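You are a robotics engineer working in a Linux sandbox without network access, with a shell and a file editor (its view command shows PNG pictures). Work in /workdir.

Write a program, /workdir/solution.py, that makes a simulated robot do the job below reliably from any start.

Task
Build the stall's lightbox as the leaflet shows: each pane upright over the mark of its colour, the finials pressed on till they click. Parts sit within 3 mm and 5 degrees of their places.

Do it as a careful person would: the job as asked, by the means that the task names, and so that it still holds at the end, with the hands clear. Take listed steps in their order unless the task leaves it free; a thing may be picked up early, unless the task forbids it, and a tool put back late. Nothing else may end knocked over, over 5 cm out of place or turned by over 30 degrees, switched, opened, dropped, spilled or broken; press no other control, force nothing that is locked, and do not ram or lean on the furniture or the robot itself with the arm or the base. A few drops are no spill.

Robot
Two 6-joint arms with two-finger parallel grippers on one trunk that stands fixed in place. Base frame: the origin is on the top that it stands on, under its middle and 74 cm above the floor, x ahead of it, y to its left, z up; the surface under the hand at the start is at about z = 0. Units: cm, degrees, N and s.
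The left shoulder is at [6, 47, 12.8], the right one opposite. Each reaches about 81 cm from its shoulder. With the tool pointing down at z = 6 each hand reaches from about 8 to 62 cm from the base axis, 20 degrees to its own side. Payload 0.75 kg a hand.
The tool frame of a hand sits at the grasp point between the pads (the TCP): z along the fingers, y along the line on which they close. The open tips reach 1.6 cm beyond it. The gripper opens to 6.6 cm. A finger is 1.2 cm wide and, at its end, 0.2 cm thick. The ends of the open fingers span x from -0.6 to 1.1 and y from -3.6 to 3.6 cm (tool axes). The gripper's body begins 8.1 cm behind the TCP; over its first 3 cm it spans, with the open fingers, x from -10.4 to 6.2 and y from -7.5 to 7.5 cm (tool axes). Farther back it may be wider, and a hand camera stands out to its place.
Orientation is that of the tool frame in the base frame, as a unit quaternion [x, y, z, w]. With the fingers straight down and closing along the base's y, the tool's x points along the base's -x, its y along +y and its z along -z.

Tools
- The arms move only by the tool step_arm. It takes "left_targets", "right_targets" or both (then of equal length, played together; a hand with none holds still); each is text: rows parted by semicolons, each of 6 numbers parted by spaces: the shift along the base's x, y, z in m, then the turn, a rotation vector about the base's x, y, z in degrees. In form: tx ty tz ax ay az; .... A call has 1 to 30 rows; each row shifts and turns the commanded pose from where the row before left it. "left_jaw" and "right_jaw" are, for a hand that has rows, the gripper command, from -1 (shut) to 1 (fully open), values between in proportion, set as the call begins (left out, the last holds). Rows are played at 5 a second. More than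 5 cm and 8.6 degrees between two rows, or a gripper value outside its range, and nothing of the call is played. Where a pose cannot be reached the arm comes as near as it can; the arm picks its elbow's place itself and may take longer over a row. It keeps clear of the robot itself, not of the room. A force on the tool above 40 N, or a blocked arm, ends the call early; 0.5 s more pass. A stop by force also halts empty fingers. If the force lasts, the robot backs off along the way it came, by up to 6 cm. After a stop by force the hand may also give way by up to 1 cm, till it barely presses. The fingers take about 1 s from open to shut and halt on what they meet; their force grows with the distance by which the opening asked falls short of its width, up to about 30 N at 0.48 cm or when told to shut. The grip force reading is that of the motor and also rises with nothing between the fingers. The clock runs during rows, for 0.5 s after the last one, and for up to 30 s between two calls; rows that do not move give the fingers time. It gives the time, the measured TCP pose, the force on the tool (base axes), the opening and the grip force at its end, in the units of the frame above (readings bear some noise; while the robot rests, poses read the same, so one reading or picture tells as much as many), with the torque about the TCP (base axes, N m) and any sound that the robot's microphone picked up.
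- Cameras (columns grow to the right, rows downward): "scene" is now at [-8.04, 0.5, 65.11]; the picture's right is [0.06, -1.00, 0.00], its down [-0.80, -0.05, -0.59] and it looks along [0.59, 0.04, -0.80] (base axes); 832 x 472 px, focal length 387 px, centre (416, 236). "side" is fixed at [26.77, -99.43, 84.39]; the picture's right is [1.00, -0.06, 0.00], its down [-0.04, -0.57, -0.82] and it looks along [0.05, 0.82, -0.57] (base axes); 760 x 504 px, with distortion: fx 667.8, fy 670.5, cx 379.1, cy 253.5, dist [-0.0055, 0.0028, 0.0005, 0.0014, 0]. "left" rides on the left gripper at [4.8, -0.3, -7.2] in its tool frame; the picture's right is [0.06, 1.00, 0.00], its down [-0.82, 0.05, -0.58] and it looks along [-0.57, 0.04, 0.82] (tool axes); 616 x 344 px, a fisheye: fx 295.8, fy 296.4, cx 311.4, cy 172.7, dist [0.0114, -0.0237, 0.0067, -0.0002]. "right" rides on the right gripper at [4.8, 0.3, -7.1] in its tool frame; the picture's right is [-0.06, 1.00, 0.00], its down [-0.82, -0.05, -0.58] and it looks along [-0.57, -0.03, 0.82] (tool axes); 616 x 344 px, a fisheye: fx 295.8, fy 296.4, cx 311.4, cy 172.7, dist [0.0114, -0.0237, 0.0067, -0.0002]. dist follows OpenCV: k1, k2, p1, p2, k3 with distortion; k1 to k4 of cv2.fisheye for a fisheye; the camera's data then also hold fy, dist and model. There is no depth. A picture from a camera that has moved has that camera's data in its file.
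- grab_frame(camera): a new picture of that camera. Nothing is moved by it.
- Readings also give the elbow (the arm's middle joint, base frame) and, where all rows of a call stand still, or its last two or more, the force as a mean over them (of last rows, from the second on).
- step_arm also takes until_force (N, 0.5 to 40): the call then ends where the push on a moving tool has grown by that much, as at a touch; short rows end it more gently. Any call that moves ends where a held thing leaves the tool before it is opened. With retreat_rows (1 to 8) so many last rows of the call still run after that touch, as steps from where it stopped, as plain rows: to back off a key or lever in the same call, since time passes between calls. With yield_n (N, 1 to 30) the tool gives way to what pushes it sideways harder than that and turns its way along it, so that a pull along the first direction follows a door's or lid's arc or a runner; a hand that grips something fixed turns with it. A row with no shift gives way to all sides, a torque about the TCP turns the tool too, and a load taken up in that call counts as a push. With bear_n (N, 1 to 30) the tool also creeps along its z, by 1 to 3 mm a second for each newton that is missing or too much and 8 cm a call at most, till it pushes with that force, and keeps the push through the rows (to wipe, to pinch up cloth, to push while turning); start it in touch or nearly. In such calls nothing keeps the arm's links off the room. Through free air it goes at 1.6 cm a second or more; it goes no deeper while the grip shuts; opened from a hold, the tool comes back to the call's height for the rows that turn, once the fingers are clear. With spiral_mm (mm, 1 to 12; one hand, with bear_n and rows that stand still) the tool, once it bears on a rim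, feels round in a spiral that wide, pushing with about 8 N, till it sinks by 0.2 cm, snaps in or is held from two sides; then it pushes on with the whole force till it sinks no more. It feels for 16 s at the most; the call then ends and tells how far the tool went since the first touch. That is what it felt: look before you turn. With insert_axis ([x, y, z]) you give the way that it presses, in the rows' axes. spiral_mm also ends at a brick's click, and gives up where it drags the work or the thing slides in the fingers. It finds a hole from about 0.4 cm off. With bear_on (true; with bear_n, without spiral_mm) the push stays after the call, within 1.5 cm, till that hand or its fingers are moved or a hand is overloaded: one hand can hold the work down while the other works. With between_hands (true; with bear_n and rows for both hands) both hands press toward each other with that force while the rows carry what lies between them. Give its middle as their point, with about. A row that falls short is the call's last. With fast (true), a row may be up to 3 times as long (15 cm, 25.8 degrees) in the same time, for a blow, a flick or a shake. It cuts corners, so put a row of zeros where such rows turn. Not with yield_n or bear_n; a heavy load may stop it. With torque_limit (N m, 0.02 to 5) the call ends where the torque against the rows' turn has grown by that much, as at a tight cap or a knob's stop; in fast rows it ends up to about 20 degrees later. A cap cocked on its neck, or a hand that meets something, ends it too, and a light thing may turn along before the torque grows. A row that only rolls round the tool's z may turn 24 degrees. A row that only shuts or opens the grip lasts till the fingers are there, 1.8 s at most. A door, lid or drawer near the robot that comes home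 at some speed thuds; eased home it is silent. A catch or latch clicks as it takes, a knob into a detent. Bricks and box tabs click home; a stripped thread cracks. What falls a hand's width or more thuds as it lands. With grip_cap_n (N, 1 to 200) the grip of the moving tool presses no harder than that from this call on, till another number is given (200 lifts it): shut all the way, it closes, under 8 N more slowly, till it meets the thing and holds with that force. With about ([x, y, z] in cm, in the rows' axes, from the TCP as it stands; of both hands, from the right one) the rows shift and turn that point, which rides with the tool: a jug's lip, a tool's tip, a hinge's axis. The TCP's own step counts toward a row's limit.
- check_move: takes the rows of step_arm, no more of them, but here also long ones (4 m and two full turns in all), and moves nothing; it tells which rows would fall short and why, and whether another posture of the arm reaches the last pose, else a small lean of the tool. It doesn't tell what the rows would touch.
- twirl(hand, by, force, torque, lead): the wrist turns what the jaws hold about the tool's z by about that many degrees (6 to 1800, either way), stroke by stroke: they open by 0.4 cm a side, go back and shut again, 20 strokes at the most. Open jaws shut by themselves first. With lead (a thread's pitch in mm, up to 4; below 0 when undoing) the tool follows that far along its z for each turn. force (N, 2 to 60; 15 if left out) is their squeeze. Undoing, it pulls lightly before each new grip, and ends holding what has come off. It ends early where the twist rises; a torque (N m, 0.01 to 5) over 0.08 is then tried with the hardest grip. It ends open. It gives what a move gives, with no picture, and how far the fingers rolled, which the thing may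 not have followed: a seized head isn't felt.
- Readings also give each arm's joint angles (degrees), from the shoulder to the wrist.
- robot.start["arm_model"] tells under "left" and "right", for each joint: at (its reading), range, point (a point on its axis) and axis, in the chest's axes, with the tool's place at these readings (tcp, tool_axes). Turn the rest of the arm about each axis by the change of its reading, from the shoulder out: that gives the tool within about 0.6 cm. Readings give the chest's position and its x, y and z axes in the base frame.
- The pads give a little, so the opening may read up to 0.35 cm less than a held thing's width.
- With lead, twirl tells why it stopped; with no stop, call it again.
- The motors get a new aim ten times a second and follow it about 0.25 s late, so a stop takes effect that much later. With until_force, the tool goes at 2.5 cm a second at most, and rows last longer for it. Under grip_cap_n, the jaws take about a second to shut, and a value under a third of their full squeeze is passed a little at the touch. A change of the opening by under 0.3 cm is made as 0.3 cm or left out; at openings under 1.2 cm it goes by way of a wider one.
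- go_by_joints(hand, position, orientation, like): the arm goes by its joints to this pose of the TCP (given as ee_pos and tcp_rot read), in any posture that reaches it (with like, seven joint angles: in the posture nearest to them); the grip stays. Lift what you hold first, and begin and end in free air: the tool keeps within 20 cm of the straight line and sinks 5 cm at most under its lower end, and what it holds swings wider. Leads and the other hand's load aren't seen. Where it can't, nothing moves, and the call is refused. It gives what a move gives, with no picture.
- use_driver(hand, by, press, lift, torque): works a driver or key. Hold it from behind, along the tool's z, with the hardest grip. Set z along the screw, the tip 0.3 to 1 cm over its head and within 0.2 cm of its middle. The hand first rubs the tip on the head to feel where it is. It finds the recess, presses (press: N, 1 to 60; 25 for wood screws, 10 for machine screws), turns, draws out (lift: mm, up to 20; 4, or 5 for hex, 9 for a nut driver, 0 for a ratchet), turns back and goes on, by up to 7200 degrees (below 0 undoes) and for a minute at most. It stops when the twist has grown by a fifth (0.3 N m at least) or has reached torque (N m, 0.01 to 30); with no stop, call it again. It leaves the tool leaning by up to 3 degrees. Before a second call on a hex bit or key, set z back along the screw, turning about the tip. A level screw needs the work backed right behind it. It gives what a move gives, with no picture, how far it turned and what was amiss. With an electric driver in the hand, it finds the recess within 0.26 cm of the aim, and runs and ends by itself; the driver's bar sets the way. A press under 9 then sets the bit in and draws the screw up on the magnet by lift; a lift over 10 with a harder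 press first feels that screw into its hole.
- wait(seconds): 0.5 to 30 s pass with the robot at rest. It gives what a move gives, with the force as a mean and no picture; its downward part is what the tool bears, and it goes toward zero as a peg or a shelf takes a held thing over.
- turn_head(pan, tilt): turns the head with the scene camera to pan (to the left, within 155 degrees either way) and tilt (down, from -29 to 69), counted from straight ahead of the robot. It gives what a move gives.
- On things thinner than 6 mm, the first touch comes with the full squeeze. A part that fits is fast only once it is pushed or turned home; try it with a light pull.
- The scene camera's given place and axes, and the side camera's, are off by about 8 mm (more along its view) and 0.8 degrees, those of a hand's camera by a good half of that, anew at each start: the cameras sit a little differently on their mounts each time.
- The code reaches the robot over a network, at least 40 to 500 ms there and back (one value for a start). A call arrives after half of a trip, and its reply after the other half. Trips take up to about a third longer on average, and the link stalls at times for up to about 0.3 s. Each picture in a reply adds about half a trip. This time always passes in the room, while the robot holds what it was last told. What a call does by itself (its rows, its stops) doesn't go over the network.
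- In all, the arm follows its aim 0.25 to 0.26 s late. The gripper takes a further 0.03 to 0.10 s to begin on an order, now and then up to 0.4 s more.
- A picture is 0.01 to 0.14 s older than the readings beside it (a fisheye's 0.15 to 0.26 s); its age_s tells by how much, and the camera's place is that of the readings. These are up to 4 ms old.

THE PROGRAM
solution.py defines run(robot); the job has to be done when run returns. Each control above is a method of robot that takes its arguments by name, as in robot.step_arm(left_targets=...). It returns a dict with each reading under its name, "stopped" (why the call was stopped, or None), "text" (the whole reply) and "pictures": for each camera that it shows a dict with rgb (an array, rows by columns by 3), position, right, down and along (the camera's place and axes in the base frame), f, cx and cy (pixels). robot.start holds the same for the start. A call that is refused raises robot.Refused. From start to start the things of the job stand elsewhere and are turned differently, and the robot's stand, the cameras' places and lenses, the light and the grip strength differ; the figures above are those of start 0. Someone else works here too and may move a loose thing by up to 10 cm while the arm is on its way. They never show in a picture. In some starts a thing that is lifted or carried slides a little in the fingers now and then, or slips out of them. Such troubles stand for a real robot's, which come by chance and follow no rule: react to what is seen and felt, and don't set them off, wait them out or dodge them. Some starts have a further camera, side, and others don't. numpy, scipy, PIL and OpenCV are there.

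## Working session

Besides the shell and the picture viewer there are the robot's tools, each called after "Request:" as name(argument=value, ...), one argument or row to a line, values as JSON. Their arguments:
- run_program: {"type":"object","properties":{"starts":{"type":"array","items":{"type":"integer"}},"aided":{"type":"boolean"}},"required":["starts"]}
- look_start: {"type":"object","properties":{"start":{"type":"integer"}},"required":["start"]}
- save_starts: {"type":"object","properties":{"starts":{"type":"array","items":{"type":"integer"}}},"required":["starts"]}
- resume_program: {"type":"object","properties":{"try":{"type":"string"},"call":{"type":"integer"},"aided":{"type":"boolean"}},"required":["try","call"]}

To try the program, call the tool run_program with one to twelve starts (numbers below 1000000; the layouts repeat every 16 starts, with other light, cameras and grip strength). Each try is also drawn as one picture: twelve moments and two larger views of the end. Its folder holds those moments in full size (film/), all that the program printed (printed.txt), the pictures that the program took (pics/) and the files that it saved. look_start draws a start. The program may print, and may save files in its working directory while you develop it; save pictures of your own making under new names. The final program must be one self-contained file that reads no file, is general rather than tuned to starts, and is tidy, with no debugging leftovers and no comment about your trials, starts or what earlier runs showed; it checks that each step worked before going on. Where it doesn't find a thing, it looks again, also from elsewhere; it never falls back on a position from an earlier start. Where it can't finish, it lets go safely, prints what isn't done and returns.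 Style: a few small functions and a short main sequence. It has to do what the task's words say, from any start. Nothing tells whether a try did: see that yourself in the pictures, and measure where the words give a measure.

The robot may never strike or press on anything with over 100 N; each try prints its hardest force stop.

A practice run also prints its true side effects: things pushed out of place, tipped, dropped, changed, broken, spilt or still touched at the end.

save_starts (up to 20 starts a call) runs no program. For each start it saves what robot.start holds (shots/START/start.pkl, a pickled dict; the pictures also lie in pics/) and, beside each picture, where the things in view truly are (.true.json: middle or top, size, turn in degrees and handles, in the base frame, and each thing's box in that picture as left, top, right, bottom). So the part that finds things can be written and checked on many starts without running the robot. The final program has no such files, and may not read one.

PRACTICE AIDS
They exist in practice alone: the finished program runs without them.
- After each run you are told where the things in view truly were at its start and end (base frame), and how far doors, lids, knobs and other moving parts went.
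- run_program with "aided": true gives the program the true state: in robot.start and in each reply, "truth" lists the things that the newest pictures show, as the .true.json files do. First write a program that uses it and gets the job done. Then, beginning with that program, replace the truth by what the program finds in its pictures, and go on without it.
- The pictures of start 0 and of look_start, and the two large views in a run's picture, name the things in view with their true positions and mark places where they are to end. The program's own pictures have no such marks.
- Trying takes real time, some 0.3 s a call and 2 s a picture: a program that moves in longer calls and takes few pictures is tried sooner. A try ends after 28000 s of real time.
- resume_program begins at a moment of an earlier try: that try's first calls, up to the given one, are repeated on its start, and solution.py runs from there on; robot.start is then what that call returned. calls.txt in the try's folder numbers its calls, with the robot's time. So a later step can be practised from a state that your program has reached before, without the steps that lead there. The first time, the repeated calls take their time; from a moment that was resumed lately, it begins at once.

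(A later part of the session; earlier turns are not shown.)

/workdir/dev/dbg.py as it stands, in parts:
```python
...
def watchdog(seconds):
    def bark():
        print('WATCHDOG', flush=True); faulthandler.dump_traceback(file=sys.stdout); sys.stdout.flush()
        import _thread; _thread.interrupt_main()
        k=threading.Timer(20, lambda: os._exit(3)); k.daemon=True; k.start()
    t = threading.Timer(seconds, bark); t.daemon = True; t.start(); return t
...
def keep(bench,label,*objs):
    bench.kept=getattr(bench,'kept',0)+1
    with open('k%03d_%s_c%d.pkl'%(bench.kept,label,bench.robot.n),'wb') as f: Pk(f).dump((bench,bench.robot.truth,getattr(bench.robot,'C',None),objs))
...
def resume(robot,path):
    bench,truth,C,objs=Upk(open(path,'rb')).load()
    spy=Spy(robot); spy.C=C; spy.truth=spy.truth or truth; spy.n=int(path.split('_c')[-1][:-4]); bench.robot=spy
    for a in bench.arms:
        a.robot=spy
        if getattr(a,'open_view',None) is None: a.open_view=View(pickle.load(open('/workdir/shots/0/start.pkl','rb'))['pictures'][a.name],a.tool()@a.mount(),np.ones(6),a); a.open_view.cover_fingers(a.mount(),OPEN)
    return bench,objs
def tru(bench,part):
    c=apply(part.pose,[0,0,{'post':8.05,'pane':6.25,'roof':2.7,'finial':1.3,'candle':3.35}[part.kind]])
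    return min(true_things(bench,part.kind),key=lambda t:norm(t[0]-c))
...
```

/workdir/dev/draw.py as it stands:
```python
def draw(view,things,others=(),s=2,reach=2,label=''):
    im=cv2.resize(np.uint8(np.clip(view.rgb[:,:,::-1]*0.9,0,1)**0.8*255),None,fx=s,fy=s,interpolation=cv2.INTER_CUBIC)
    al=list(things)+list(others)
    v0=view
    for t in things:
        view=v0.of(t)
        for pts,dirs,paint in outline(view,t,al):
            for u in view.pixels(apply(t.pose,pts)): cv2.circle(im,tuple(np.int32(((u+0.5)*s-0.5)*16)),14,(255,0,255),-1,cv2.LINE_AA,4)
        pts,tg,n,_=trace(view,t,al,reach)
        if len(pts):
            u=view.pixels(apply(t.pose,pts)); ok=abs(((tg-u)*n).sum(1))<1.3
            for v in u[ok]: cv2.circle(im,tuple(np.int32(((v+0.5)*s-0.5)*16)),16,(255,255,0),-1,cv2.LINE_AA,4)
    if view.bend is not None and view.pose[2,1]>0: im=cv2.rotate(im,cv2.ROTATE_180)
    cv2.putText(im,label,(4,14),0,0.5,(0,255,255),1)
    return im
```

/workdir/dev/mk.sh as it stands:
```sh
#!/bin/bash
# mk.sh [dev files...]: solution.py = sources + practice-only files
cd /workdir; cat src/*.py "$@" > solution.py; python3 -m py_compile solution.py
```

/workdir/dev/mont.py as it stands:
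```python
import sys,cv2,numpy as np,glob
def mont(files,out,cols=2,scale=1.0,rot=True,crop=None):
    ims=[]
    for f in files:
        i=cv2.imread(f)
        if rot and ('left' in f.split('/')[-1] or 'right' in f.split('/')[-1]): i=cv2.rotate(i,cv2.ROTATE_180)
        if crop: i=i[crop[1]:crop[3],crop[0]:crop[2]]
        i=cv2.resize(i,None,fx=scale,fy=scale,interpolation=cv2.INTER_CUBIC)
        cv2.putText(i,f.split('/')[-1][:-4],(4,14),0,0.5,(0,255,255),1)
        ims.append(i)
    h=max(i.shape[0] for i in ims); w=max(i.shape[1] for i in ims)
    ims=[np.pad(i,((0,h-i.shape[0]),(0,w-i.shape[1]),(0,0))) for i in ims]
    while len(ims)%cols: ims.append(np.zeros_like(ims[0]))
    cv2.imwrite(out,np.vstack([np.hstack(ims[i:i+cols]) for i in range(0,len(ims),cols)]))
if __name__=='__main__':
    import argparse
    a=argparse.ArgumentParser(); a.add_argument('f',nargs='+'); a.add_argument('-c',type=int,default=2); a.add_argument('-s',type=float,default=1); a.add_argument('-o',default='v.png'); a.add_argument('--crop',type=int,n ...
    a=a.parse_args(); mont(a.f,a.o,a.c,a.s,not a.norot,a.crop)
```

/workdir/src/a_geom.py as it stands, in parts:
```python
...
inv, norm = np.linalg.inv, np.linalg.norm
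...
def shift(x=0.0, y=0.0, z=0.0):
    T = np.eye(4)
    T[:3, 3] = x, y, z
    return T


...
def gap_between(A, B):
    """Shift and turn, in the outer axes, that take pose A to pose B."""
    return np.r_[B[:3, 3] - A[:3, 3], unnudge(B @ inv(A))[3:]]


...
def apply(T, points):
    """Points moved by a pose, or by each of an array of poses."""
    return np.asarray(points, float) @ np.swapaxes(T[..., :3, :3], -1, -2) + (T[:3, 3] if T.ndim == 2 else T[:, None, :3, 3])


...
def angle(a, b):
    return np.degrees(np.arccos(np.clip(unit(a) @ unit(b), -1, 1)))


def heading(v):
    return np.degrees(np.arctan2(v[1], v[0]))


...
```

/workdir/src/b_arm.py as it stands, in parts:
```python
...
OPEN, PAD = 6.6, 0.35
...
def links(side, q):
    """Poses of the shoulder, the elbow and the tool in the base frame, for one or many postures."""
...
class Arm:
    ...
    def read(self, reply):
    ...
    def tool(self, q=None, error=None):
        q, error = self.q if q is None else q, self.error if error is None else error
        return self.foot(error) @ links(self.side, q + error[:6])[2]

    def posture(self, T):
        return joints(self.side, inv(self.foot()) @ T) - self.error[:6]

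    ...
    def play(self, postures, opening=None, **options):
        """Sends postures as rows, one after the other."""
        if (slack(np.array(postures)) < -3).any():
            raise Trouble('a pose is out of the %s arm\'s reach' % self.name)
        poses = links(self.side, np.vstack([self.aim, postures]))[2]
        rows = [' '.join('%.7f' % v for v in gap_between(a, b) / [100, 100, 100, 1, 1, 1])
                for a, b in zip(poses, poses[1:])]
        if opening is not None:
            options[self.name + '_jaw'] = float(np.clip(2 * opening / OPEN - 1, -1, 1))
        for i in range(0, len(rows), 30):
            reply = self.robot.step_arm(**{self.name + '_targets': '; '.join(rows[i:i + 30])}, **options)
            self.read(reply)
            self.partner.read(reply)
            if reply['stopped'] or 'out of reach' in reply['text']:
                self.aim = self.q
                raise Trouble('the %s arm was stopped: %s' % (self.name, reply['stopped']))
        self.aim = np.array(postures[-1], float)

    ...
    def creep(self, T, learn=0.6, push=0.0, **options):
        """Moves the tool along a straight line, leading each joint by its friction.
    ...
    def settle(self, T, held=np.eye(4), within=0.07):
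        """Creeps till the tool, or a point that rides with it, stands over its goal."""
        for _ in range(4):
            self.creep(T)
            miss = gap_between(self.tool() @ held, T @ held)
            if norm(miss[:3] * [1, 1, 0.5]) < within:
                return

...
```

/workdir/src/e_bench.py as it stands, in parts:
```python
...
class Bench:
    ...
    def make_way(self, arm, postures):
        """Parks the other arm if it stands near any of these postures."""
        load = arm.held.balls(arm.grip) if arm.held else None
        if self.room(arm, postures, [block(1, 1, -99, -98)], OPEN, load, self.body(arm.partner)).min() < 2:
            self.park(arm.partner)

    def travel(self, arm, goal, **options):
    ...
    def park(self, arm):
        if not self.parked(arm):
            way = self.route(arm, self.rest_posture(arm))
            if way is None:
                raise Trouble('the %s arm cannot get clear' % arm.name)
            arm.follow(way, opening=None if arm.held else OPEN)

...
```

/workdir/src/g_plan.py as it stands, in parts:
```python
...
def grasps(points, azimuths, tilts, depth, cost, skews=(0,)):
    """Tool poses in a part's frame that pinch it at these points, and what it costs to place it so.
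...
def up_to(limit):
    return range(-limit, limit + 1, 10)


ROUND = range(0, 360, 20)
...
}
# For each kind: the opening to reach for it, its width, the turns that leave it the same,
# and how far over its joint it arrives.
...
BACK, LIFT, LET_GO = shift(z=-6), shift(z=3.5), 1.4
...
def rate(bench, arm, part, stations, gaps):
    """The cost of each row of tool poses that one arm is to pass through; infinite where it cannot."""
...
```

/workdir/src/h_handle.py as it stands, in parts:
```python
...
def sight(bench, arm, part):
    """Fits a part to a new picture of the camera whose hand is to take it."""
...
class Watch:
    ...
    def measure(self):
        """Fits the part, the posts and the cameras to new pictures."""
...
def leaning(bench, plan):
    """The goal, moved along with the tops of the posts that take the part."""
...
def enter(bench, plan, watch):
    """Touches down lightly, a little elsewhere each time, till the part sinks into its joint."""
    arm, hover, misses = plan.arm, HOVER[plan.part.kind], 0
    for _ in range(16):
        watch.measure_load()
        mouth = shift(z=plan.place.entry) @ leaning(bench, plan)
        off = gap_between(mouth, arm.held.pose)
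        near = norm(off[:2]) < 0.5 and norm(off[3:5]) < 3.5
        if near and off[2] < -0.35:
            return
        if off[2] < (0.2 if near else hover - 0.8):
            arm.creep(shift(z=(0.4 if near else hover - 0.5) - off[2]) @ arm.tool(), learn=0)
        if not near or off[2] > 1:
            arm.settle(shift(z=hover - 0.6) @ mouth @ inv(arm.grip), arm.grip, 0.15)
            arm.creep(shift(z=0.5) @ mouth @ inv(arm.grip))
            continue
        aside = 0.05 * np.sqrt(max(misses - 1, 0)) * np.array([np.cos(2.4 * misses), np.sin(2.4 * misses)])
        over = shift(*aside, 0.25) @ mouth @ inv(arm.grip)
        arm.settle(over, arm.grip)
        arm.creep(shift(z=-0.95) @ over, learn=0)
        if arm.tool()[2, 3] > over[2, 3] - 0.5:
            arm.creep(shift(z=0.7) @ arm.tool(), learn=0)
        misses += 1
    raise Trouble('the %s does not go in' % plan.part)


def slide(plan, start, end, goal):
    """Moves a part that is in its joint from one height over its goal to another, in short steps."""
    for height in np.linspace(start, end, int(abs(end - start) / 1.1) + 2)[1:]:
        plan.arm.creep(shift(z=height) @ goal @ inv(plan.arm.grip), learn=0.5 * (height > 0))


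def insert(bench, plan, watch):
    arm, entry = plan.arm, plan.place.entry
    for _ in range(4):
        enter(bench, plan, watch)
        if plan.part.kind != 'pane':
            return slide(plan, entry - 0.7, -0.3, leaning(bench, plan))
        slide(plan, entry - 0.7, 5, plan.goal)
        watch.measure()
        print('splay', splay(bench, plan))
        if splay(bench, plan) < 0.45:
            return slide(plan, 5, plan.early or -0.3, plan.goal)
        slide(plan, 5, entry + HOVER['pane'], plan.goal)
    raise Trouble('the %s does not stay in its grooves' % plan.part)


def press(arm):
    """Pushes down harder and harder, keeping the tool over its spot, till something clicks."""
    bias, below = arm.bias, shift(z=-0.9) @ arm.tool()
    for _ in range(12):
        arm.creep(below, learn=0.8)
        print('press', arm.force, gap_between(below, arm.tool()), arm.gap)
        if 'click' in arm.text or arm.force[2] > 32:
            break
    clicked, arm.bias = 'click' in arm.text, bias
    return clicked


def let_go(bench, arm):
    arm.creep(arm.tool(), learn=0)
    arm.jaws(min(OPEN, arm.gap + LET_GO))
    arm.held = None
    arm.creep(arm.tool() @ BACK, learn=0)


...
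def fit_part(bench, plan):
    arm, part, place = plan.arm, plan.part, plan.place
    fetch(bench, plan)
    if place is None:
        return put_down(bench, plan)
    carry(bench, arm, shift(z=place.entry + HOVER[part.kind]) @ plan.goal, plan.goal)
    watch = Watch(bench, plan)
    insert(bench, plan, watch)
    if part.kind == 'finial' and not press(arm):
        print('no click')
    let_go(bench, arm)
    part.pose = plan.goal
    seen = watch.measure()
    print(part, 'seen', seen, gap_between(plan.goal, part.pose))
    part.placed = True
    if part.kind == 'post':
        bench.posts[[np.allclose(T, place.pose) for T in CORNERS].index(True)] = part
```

Request:
resume_program(
  try="022_start0",
  call=473,
  aided=true,
)

```text
start 0: the program crashed; ended at 1038 s after 67 calls; force stops 0; side effects: sl finial2 is still touched; sl roof is still touched; picture: runs/024_start0/film.png
truly, at the start (base frame, cm): green lightbox pane middle [46.5, -30.5, 7.1], turned -90.0 degrees; orange lightbox pane middle [35.0, -30.5, 7.1], turned -90.0 degrees; yellow lightbox pane middle [35.0, -17.0, 7.1], turned -90.0 degrees; pink lightbox pane middle [46.5, -17.0, 7.1], turned -90.0 degrees; grooved post middle [45.3, 35.0, 9.0], turned -180.0 degrees; grooved post middle [45.3, 29.0, 9.0], turned 90.0 degrees; grooved post middle [45.3, 23.0, 9.0], turned -180.0 degrees; grooved post middle [45.3, 17.0, 9.0], turned 90.0 degrees; battery candle middle [24.9, -13.4, 4.2], turned -102.0 degrees; lightbox roof middle [32.4, 33.0, 3.5], turned 78.0 degrees; brass finial middle [30.4, -8.9, 1.6], turned 132.0 degrees; brass finial middle [22.4, 9.6, 1.6], turned 58.0 degrees; brass finial middle [28.8, -21.8, 1.6], turned 16.0 degrees; brass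 finial middle [30.0, -27.1, 1.6], turned -136.0 degrees; lightbox plinth middle [36.8, 2.0, 2.8], turned -90.0 degrees; lightbox board middle [36.8, 2.0, 1.5], turned -90.0 degrees
truly, at the end (base frame, cm): green lightbox pane middle [31.3, 2.0, 10.1], turned -90.0 degrees; orange lightbox pane middle [36.7, -3.5, 10.1], turned 179.0 degrees; pink lightbox pane middle [36.8, 7.5, 10.1], turned 0.0 degrees; grooved post middle [31.3, 7.5, 10.3], turned -90.0 degrees; grooved post middle [31.2, -3.5, 10.3], turned 0.0 degrees; grooved post middle [42.2, -3.6, 10.2], turned 90.0 degrees; grooved post middle [42.3, 7.5, 10.3], turned -179.0 degrees; lightbox roof middle [36.7, 2.0, 19.2], turned 0.0 degrees; brass finial middle [30.4, -9.0, 1.6], turned 132.0 degrees; brass finial middle [22.4, 9.6, 1.6], turned 58.0 degrees; brass finial middle [42.0, -3.6, 18.7], turned 168.0 degrees; brass finial middle [30.0, -27.1, 1.6], turned -136.0 degrees; lightbox plinth middle [36.8, 2.0, 2.8], turned -90.0 degrees; lightbox board middle [36.8, 2.0, 1.5], turned -90.0 degrees; lightbox leaflet middle [63.6, 2.0, 13.3], turned -90.0 degrees
  0.04 -0.25  4.38 -0.05]
 [67] #508 measure_load finial true [ 5.1 -5.7 20.3] yaw 169 tilt 9 | est-true [0.25 0.07 0.01] yaw 90.0 tilt 1.0 fit 0.54/39 moved [ 0.01  0.04 -0.05 -0.16  0.25 -0.12]
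 [68] #518 measure_load finial true [ 5.5 -5.7 20.4] yaw 168 tilt 8 | est-true [ 0.07 -0.1   0.05] yaw 88.4 tilt 0.3 fit 0.54/37 moved [-0.15 -0.12 -0.03 -1.08  0.86 -0.51]
 [69] #527 measure_load finial true [ 5.3 -5.7 18.8] yaw 170 tilt 8 | est-true [0.18 0.12 0.04] yaw 90.2 tilt 3.3 fit 0.49/34 moved [-0.04  0.07  0.01 -1.38  2.32  0.01]
press [0.9 1.2 7.4] [ 0.16  0.21  0.82  0.98 -0.48 -0.72] 1.58
press [ 1.   1.4 10.1] [ 0.12  0.19  0.78  1.17 -0.61 -0.05] 1.58
press [ 0.7  1.7 13.2] [ 0.01  0.16  0.8   1.15 -0.21 -0.15] 1.58
press [ 2.4  2.5 15.6] [ 0.    0.03  0.78  0.79 -0.2  -0.17] 1.58
press [ 2.   1.5 16.6] [ 0.1   0.08  0.78  0.72 -1.03 -0.09] 1.58
press [ 0.5 -0.2 20.5] [ 0.03  0.05  0.77  0.74 -0.4  -0.34] 1.58
press [ 1.   0.3 22.2] [ 0.05  0.04  0.74  0.72 -0.74  0.04] 1.58
press [ 1.3  0.3 24.8] [ 0.01  0.04  0.72  0.62 -0.41 -0.09] 1.58
press [-0.3 -2.1 23.7] [ 0.1   0.02  0.6   0.55 -0.64 -0.21] 1.64
press [ 1.1 -0.2 29. ] [ 0.11  0.01  0.46  0.45 -0.17 -0.28] 1.58
press [ 0.8 -0.5 32.1] [ 0.1   0.01  0.45  0.37 -0.16 -0.1 ] 1.58
no click
Traceback (most recent call last):
  File "solution.py", line 1429, in run
    fit_part(bench,p)
    ~~~~~~~~^^^^^^^^^
  File "solution.py", line 1296, in fit_part
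    let_go(bench, arm)
    ~~~~~~^^^^^^^^^^^^
  File "solution.py", line 1271, in let_go
    arm.creep(arm.tool(), learn=0)
    ~~~~~~~~~^^^^^^^^^^^^^^^^^^^^^
  File "solution.py", line 251, in creep
    self.play(path[1:] + self.bias + FRICTION * way + push, **options)
    ~~~~~~~~~^^^^^^^^^^^^^^^^^^^^^^^^^^^^^^^^^^^^^^^^^^^^^^^^^^^^^^^^^
  File "solution.py", line 218, in play
    reply = self.robot.step_arm(**{self.name + '_targets': '; '.join(rows[i:i + 30])}, **options)
  File "solution.py", line 1334, in g
    r=f(**a); s.n+=1; s.truth=r.get('truth',s.truth); s.t=r.get('time_s',s.t)
Refused: row 1 steps farther than a row can; nothing moved
```

```bash
cd /workdir; head -8 runs/024_start0/printed.txt | cut -c1-220; python3 dev/mont.py runs/024_start0/s06[479]*.jpg -c 1 --norot; tail -16 runs/024_start0/calls.txt | cut -c1-250
```

```text
JOB 10 finial None right   cost 2.3 z 1.6 tilt +50 az 90 early 0 t=0
 [63] #475 seize finial true [ -8.  -23.8   1.6] yaw 16 tilt 89 | est-true [ 0.21  0.28 -0.05] yaw -78.9 tilt 89.6 fit 0.85/28 moved [-0.03  0.11 -0.04 -0.41 -0.08  0.61]
 [64] #487 measure_load finial true [ 5.2 -5.8 20.8] yaw 168 tilt 2 | est-true [-0.06 -0.2   0.01] yaw 89.3 tilt 1.5 fit 0.72/58 moved [-0.24 -0.19 -0.01 -0.9   0.93  0.03]
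 [65] #495 measure_load finial true [ 5.5 -5.4 20.3] yaw 169 tilt 3 | est-true [-0.07 -0.1   0.01] yaw 89.7 tilt 2.7 fit 0.58/43 moved [-0.16 -0.18 -0.02 -1.56 -0.75 -0.28]
 [66] #501 measure_load finial true [ 5.3 -5.6 18.9] yaw 169 tilt 5 | est-true [ 0.18  0.17 -0.04] yaw 89.7 tilt 5.5 fit 0.44/32 moved [-0.05  0.01  0.04 -0.25  4.38 -0.05]
 [67] #508 measure_load finial true [ 5.1 -5.7 20.3] yaw 169 tilt 9 | est-true [0.25 0.07 0.01] yaw 90.0 tilt 1.0 fit 0.54/39 moved [ 0.01  0.04 -0.05 -0.16  0.25 -0.12]
 [68] #518 measure_load finial true [ 5.5 -5.7 20.4] yaw 168 tilt 8 | est-true [ 0.07 -0.1   0.05] yaw 88.4 tilt 0.3 fit 0.54/37 moved [-0.15 -0.12 -0.03 -1.08  0.86 -0.51]
 [69] #527 measure_load finial true [ 5.3 -5.7 18.8] yaw 170 tilt 8 | est-true [0.18 0.12 0.04] yaw 90.2 tilt 3.3 fit 0.49/34 moved [-0.04  0.07  0.01 -1.38  2.32  0.01]
524 1014.3 s grab_frame
525 1017.6 s step_arm
526 1018.0 s grab_frame
527 1018.6 s grab_frame
528 1020.6 s step_arm
529 1022.1 s step_arm
530 1023.6 s step_arm
531 1025.1 s step_arm
532 1026.7 s step_arm
533 1028.2 s step_arm
534 1029.8 s step_arm
535 1031.3 s step_arm
536 1032.9 s step_arm
537 1034.6 s step_arm
538 1036.1 s step_arm
539 1037.6 s step_arm
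```

View /workdir/v.png

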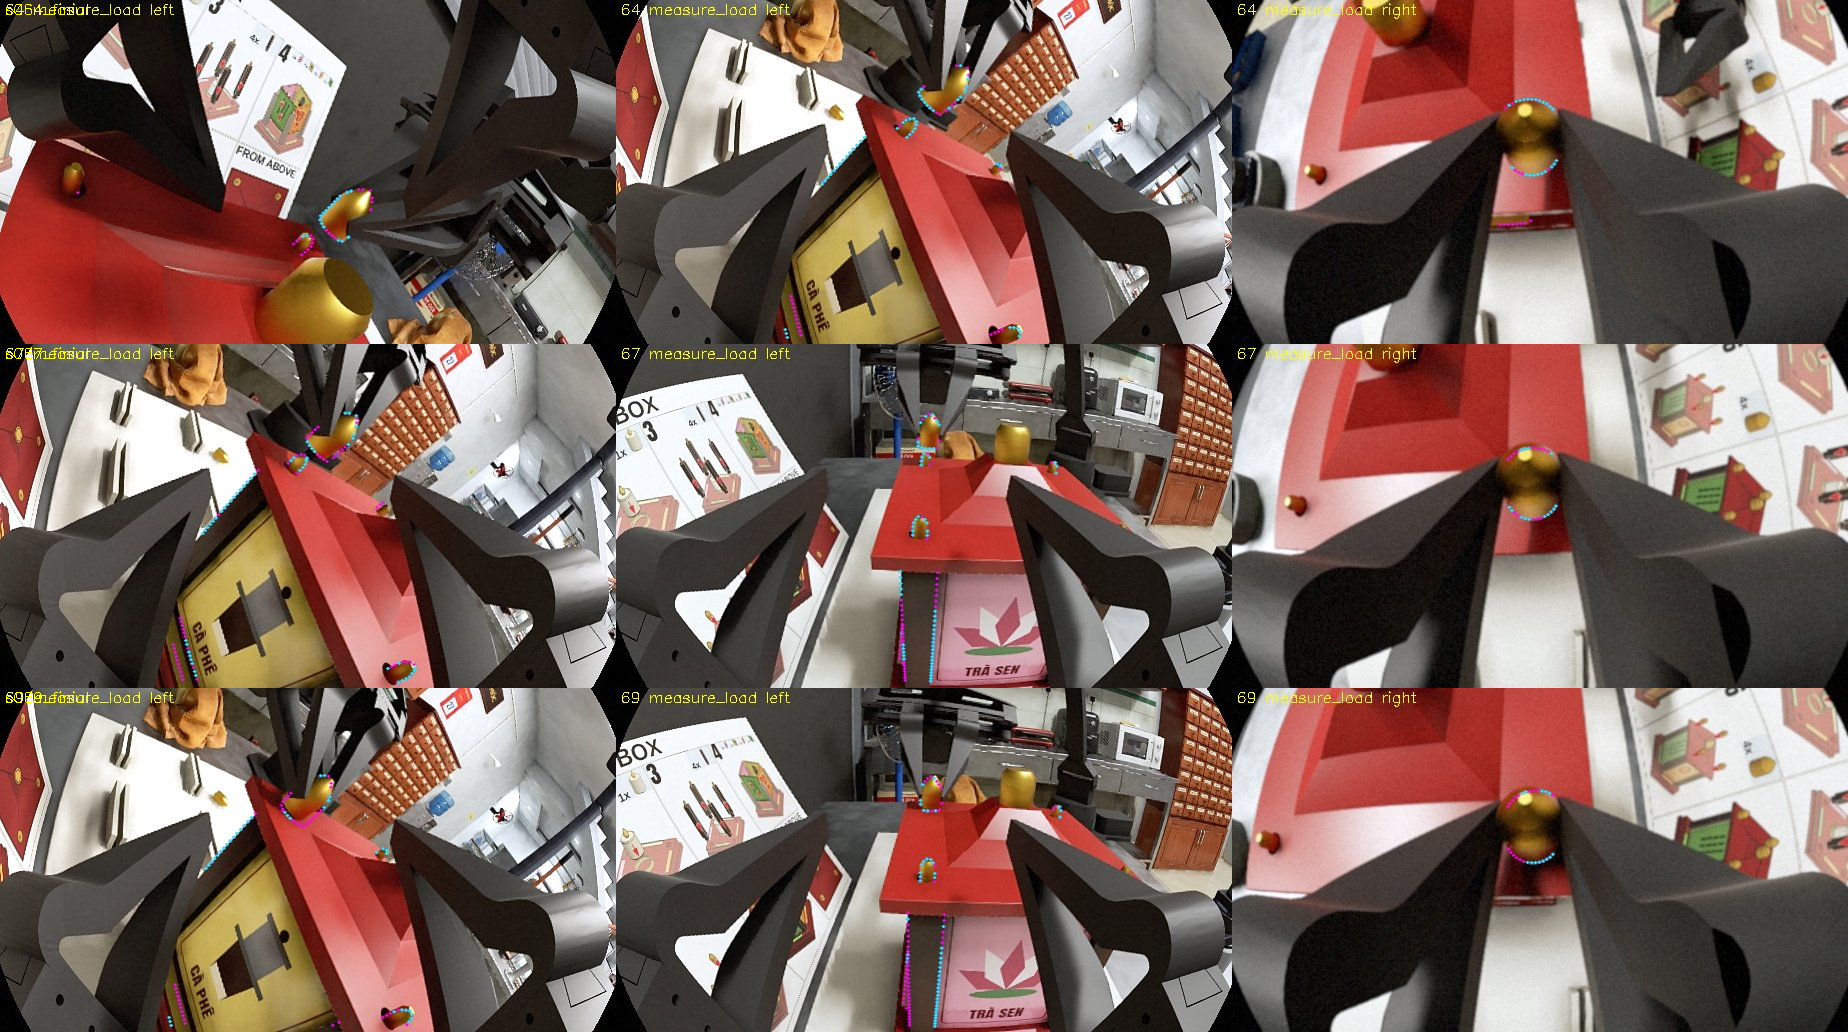

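```bash
cd /workdir; python3 - <<'EOF'
p='src/b_arm.py'; s=open(p).read()
s=s.replace('''        poses = links(self.side, np.vstack([self.aim, postures]))[2]
''','''        lead_in = np.linspace(self.aim, postures[0], int(np.abs(postures[0] - self.aim).sum() / 4) + 1, endpoint=False)
        poses = links(self.side, np.vstack([lead_in, postures]))[2]
''')
open(p,'w').write(s)
p='src/h_handle.py'; s=open(p).read()
a=s.index('def press(arm)'); b=s.index('def let_go')
s=s[:a]+'''def bear_down(arm):
    """Pushes down harder and harder, keeping the tool over its spot, till something clicks."""
    bias, below = arm.bias, shift(z=-1.1) @ arm.tool()
    for _ in range(16):
        arm.creep(below, learn=0.8)
        print('press', arm.force, gap_between(below, arm.tool()), arm.gap, tru(DBG['bench'],DBG['part']))
        if 'click' in arm.text or arm.force[2] > 34:
            break
    clicked, arm.bias = 'click' in arm.text, bias
    return clicked


def press(bench, part):
    """Sets the nearly shut fingertips astride a finial's point and presses it home."""
    grasp, cost = ASTRIDE
    at = part.pose @ grasp
    costs = [cost + rate(bench, arm, part, [at, shift(z=-0.5) @ at, at @ BACK], (STRADDLE, STRADDLE, OPEN)) for arm in bench.arms]
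    k, g = np.unravel_index(np.argmin(costs), np.shape(costs))
    arm = bench.arms[k]
    print('presser', arm.name, angle(at[g][:3,2],-Z), heading(at[g][:3,2]), costs[k][g])
    bench.make_way(arm, arm.posture(np.array([at[g], at[g] @ BACK])))
    bench.travel(arm, arm.posture(at[g] @ BACK), opening=OPEN)
    arm.creep(shift(z=1.5) @ at[g], opening=STRADDLE)
    sight(bench, arm, part)
    at = shift(*apply(part.pose, 2.3 * Z) - 2.3 * Z - part.pose[:3, 3]) @ shift(*part.pose[:3, 3] - at[g][:3,3] + (at[g] @ inv(grasp[g]))[:3,3]*0 ) @ at[g] if 0 else shift(*apply(part.pose, 2.3 * Z) - apply(at[g] @ inv(grasp[g]), 2.3 * Z)) @ at[g]
    arm.settle(shift(z=0.6) @ at)
    arm.creep(at, learn=0)
    clicked = bear_down(arm)
    arm.creep(shift(z=1.5) @ arm.tool(), learn=0)
    arm.creep(arm.tool() @ BACK, learn=0)
    return clicked


'''+s[b:]
s=s.replace('''    if part.kind == 'finial' and not press(arm):
        print('no click')
    let_go(bench, arm)
    part.pose = plan.goal
''','''    let_go(bench, arm)
    part.pose = plan.goal
    if part.kind == 'finial':
        part.pose = shift(z=0.4) @ plan.goal
        DBG['part']=part
        watch.measure()
        keep(bench,'press',plan)
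        print('click', press(bench, part))
''')
s=s.replace("near = norm(off[:2]) < 0.5 and norm(off[3:5]) < 3.5","near = norm(off[:2]) < 0.5 and norm(off[3:5]) < (12 if plan.part.kind == 'finial' and off[2] < 0 else 3.5)")
s=s.replace("return slide(plan, entry - 0.7, -0.3, leaning(bench, plan))","return slide(plan, entry - 0.7, 0.3 if plan.part.kind == 'finial' else -0.3, leaning(bench, plan))")
open(p,'w').write(s)
p='src/g_plan.py'; s=open(p).read()
s=s.replace("# For each kind: the opening","ASTRIDE, STRADDLE = grasps([(0, 0, 2.3)], ROUND, up_to(30), 1.65, lambda p, t: t / 15), 0.8\n# For each kind: the opening")
open(p,'w').write(s)
EOF
dev/mk.sh dev/draw.py dev/dbg.py dev/e7.py
```

```text
(no output)
```

Request:
resume_program(
  try="022_start0",
  call=473,
  aided=true,
)

```text
start 0: the program crashed; ended at 1000 s after 32 calls; force stops 0; side effects: none; picture: runs/025_start0/film.png
truly, at the start (base frame, cm): green lightbox pane middle [46.5, -30.5, 7.1], turned -90.0 degrees; orange lightbox pane middle [35.0, -30.5, 7.1], turned -90.0 degrees; yellow lightbox pane middle [35.0, -17.0, 7.1], turned -90.0 degrees; pink lightbox pane middle [46.5, -17.0, 7.1], turned -90.0 degrees; grooved post middle [45.3, 35.0, 9.0], turned -180.0 degrees; grooved post middle [45.3, 29.0, 9.0], turned 90.0 degrees; grooved post middle [45.3, 23.0, 9.0], turned -180.0 degrees; grooved post middle [45.3, 17.0, 9.0], turned 90.0 degrees; battery candle middle [24.9, -13.4, 4.2], turned -102.0 degrees; lightbox roof middle [32.4, 33.0, 3.5], turned 78.0 degrees; brass finial middle [30.4, -8.9, 1.6], turned 132.0 degrees; brass finial middle [22.4, 9.6, 1.6], turned 58.0 degrees; brass finial middle [28.8, -21.8, 1.6], turned 16.0 degrees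; brass finial middle [30.0, -27.1, 1.6], turned -136.0 degrees; lightbox plinth middle [36.8, 2.0, 2.8], turned -90.0 degrees; lightbox board middle [36.8, 2.0, 1.5], turned -90.0 degrees
truly, at the end (base frame, cm): green lightbox pane middle [31.3, 2.0, 10.1], turned -90.0 degrees; orange lightbox pane middle [36.8, -3.4, 10.1], turned -180.0 degrees; yellow lightbox pane middle [42.3, 2.0, 10.1], turned -90.0 degrees; pink lightbox pane middle [36.8, 7.5, 10.1], turned 0.0 degrees; grooved post middle [31.3, 7.5, 10.3], turned -90.0 degrees; grooved post middle [31.3, -3.5, 10.3], turned 0.0 degrees; grooved post middle [42.3, -3.5, 10.3], turned 90.0 degrees; grooved post middle [42.3, 7.5, 10.3], turned -179.0 degrees; lightbox roof middle [36.8, 1.9, 19.2], turned 0.0 degrees; brass finial middle [30.4, -8.9, 1.6], turned 132.0 degrees; brass finial middle [22.4, 9.6, 1.6], turned 58.0 degrees; brass finial middle [42.3, -3.5, 18.7], turned -171.0 degrees; brass finial middle [30.0, -27.1, 1.6], turned -136.0 degrees; lightbox leaflet middle [63.6, 2.0, 13.3], turned -90.0 degrees; lightbox plinth middle [36.8, 2.0, 2.8], turned -90.0 degrees; lightbox board middle [36.8, 2.0, 1.5], turned -90.0 degrees
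JOB 10 finial None right   cost 2.3 z 1.6 tilt +50 az 90 early 0 t=0
 [63] #475 seize finial true [ -8.  -23.8   1.6] yaw 16 tilt 89 | est-true [ 0.2   0.27 -0.05] yaw -80.4 tilt 89.7 fit 0.88/29 moved [-0.04  0.11 -0.05 -0.33 -0.05  0.59]
 [64] #487 measure_load finial true [ 5.4 -5.8 20.6] yaw -180 tilt 1 | est-true [ 0.12 -0.09 -0.2 ] yaw 89.1 tilt 1.4 fit 0.51/34 moved [ 0.05 -0.23 -0.23 -2.88  0.01 -0.17]
 [65] #493 measure_load finial true [ 5.5 -5.4 19.1] yaw -180 tilt 0 | est-true [ 0.1  -0.11  0.08] yaw 89.0 tilt 8.2 fit 0.47/30 moved [-0.05 -0.12 -0.07 -0.15  3.31  0.23]
 [66] #502 fit_part finial true [ 5.5 -5.5 18.7] yaw -171 tilt 0 | est-true [ 0.12 -0.19 -0.13] yaw 89.7 tilt 1.7 fit 0.50/41 moved [ 0.09 -0.13 -0.33  0.98 -0.16 -0.33]
presser right 21.612741314183662 70.78487101553918 2.6357546351517493
 [67] #505 press finial true [ 5.5 -5.5 18.7] yaw -171 tilt 0 | est-true [ 0.02  0.15 -0.17] yaw 90.8 tilt 1.5 fit 0.43/9 moved [-0.19  0.18 -0.02 -0.22  0.34  0.23]
Traceback (most recent call last):
  File "solution.py", line 1456, in run
    fit_part(bench,p)
    ~~~~~~~~^^^^^^^^^
  File "solution.py", line 1324, in fit_part
    print('click', press(bench, part))
                   ~~~~~^^^^^^^^^^^^^
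  File "solution.py", line 1283, in press
    sight(bench, arm, part)
    ~~~~~^^^^^^^^^^^^^^^^^^
  File "solution.py", line 1076, in sight
    raise Trouble('the %s is not where it was' % part)
<run_path>.Trouble: the finial is not where it was
```

```bash
cd /workdir; python3 - <<'EOF'
p='src/h_handle.py'; s=open(p).read()
a=s.index("    arm.creep(shift(z=1.5) @ at[g], opening=STRADDLE)"); b=s.index("    arm.settle(shift(z=0.6) @ at)")
s=s[:a]+'''    point = apply(part.pose, 2.3 * Z)
    sight(bench, arm, part)
    at = shift(*apply(part.pose, 2.3 * Z) - point) @ at[g]
    arm.creep(shift(z=1.8) @ at, opening=STRADDLE)
'''+s[b:]
open(p,'w').write(s)
EOF
ls runs/025_start0 | grep ^k
cat > dev/e10.py <<'EOF'
def run(robot):
    watchdog(600)
    bench,(plan,)=resume(robot,[f for f in __import__('glob').glob('/workdir/runs/025_start0/k*press*')][0])
    DBG['bench']=bench; DBG['part']=plan.part
    print('click',press(bench,plan.part)); print(tru(bench,plan.part))
    for a in bench.arms: bench.park(a)
EOF
dev/mk.sh dev/draw.py dev/dbg.py dev/e10.py
```

```text
k016_job10_c473.pkl
k017_press_c502.pkl
```

Request:
resume_program(
  try="025_start0",
  call=502,
  aided=true,
)

```text
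start 0: the program crashed; ended at 1034 s after 25 calls; force stops 0; side effects: none; picture: runs/026_start0/film.png
truly, at the start (base frame, cm): green lightbox pane middle [46.5, -30.5, 7.1], turned -90.0 degrees; orange lightbox pane middle [35.0, -30.5, 7.1], turned -90.0 degrees; yellow lightbox pane middle [35.0, -17.0, 7.1], turned -90.0 degrees; pink lightbox pane middle [46.5, -17.0, 7.1], turned -90.0 degrees; grooved post middle [45.3, 35.0, 9.0], turned -180.0 degrees; grooved post middle [45.3, 29.0, 9.0], turned 90.0 degrees; grooved post middle [45.3, 23.0, 9.0], turned -180.0 degrees; grooved post middle [45.3, 17.0, 9.0], turned 90.0 degrees; battery candle middle [24.9, -13.4, 4.2], turned -102.0 degrees; lightbox roof middle [32.4, 33.0, 3.5], turned 78.0 degrees; brass finial middle [30.4, -8.9, 1.6], turned 132.0 degrees; brass finial middle [22.4, 9.6, 1.6], turned 58.0 degrees; brass finial middle [28.8, -21.8, 1.6], turned 16.0 degrees; brass finial middle [30.0, -27.1, 1.6], turned -136.0 degrees; lightbox plinth middle [36.8, 2.0, 2.8], turned -90.0 degrees; lightbox board middle [36.8, 2.0, 1.5], turned -90.0 degrees
truly, at the end (base frame, cm): green lightbox pane middle [31.3, 2.1, 10.1], turned -90.0 degrees; orange lightbox pane middle [36.9, -3.5, 10.1], turned -179.0 degrees; grooved post middle [31.3, 7.5, 10.3], turned -90.0 degrees; grooved post middle [31.3, -3.5, 10.3], turned 1.0 degrees; grooved post middle [42.3, -3.4, 10.3], turned 90.0 degrees; grooved post middle [42.3, 7.6, 10.3], turned -180.0 degrees; lightbox roof middle [36.9, 2.0, 19.2], turned 0.0 degrees; brass finial middle [30.4, -8.9, 1.6], turned 132.0 degrees; brass finial middle [22.4, 9.6, 1.6], turned 58.0 degrees; brass finial middle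 [42.3, -3.4, 18.6], turned -175.0 degrees; brass finial middle [30.0, -27.1, 1.6], turned -136.0 degrees; lightbox leaflet middle [63.6, 2.0, 13.3], turned -90.0 degrees; lightbox plinth middle [36.8, 2.0, 2.8], turned -90.0 degrees; lightbox board middle [36.8, 2.0, 1.5], turned -90.0 degrees
8.6]), -174.0, 1)
press [ 0.1 -2.5 12.2] [ 0.06 -0.13  0.35  0.5  -0.5  -0.17] 1.1 (array([ 5.6, -5.2, 18.6]), -175.0, 1)
press [-0.4 -3.7 12.6] [ 0.11 -0.03  0.36  0.14 -0.21  0.01] 1.1 (array([ 5.6, -5.1, 18.6]), -174.0, 1)
press [-0.1 -2.4 15. ] [ 0.04 -0.11  0.35  0.53 -0.34 -0.13] 1.1 (array([ 5.6, -5.1, 18.6]), -175.0, 1)
press [-2.1 -4.4 16.5] [ 0.07 -0.02  0.36  0.43 -0.4  -0.14] 1.08 (array([ 5.6, -5.1, 18.6]), -175.0, 1)
press [-2.6 -6.1 17.3] [ 0.05 -0.01  0.36  0.21 -0.25 -0.27] 1.08 (array([ 5.6, -5.1, 18.6]), -175.0, 1)
press [ 0.3 -4.2 22.1] [ 0.11  0.04  0.38  0.47 -0.22 -0.25] 1.08 (array([ 5.6, -5. , 18.6]), -175.0, 2)
press [-1.  -4.7 23.3] [ 0.11  0.03  0.37  0.47 -0.25 -0.09] 1.08 (array([ 5.6, -5. , 18.6]), -175.0, 2)
press [-1.5 -4.7 26.3] [ 0.14  0.03  0.37  0.44 -0.41 -0.13] 1.08 (array([ 5.6, -5. , 18.6]), -175.0, 2)
press [ 2.1 -3.4 27.6] [ 0.08  0.03  0.37  0.47 -0.29  0.06] 1.08 (array([ 5.6, -5. , 18.6]), -174.0, 2)
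press [ 2.8 -1.2 31.1] [ 0.03 -0.03  0.34  0.37 -0.35  0.03] 1.08 (array([ 5.6, -5.1, 18.6]), -175.0, 1)
press [-2.  -5.9 23.9] [-0.02 -0.12  0.35  0.14 -0.21 -0.01] 1.1 (array([ 5.5, -5.1, 18.6]), -175.0, 1)
press [-0.7 -5.1 25.8] [-0.   -0.07  0.35  0.2  -0.3  -0.03] 1.1 (array([ 5.5, -5.1, 18.6]), -175.0, 1)
   #527 t=1033 stopped in row 6 (right hand): the held thing left the tool; the commanded pose is now the measured one ['stopped in row 6 (right hand): the held thing left the tool; the commanded pose is now the measured one']
Traceback (most recent call last):
  File "solution.py", line 1432, in run
    print('click',press(bench,plan.part)); print(tru(bench,plan.part))
                  ~~~~~^^^^^^^^^^^^^^^^^
  File "solution.py", line 1289, in press
    arm.creep(shift(z=1.5) @ arm.tool(), learn=0)
    ~~~~~~~~~^^^^^^^^^^^^^^^^^^^^^^^^^^^^^^^^^^^^
  File "solution.py", line 252, in creep
    self.play(path[1:] + self.bias + FRICTION * way + push, **options)
    ~~~~~~~~~^^^^^^^^^^^^^^^^^^^^^^^^^^^^^^^^^^^^^^^^^^^^^^^^^^^^^^^^^
  File "solution.py", line 224, in play
    raise Trouble('the %s arm was stopped: %s' % (self.name, reply['stopped']))
<run_path>.Trouble: the right arm was stopped: stopped in row 6 (right hand): the held thing left the tool; the commanded pose is now the measured one
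```

```bash
cd /workdir; head -12 runs/026_start0/printed.txt | cut -c1-220; python3 dev/mont.py runs/026_start0/s067*.jpg runs/026_start0/film/*1[01]*  -c 2 --norot; ls runs/026_start0/film
```

```text
presser right 21.612741314183662 70.78487101553918 2.6357546351517493
 [67] #504 press finial true [ 5.5 -5.5 18.7] yaw -171 tilt 0 | est-true [ 0.04  0.21 -0.14] yaw 90.3 tilt 1.5 fit 0.61/17 moved [-0.09  0.13  0.01 -0.14 -0.04  0.13]
press [3.2 1.9 4.9] [-0.07 -0.11  0.84  1.08 -0.54 -0.05] 0.84 (array([ 5.4, -5.5, 18.7]), -174.0, 0)
press [-2.4 -3.5  6.6] [ 0.07  0.05  0.79  0.52 -0.78 -0.  ] 0.84 (array([ 5.5, -5.3, 18.7]), -174.0, 1)
   #513 t=1013  ['heard: snap']
press [-0.7 -1.5  9.6] [ 0.11 -0.1   0.29  0.58 -0.14 -0.35] 1.36 (array([ 5.6, -5.2, 18.6]), -175.0, 1)
press [-2.9 -5.9 10.7] [ 0.19 -0.06  0.37  0.21 -0.3  -0.01] 1.1 (array([ 5.7, -5.1, 18.6]), -174.0, 1)
press [ 0.1 -2.5 12.2] [ 0.06 -0.13  0.35  0.5  -0.5  -0.17] 1.1 (array([ 5.6, -5.2, 18.6]), -175.0, 1)
press [-0.4 -3.7 12.6] [ 0.11 -0.03  0.36  0.14 -0.21  0.01] 1.1 (array([ 5.6, -5.1, 18.6]), -174.0, 1)
press [-0.1 -2.4 15. ] [ 0.04 -0.11  0.35  0.53 -0.34 -0.13] 1.1 (array([ 5.6, -5.1, 18.6]), -175.0, 1)
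press [-2.1 -4.4 16.5] [ 0.07 -0.02  0.36  0.43 -0.4  -0.14] 1.08 (array([ 5.6, -5.1, 18.6]), -175.0, 1)
press [-2.6 -6.1 17.3] [ 0.05 -0.01  0.36  0.21 -0.25 -0.27] 1.08 (array([ 5.6, -5.1, 18.6]), -175.0, 1)
00_924s.png
01_924s.png
02_974s.png
03_974s.png
04_974s.png
05_974s.png
06_1026s.png
07_1026s.png
08_1026s.png
09_1026s.png
10_1034s.png
11_1034s.png
```

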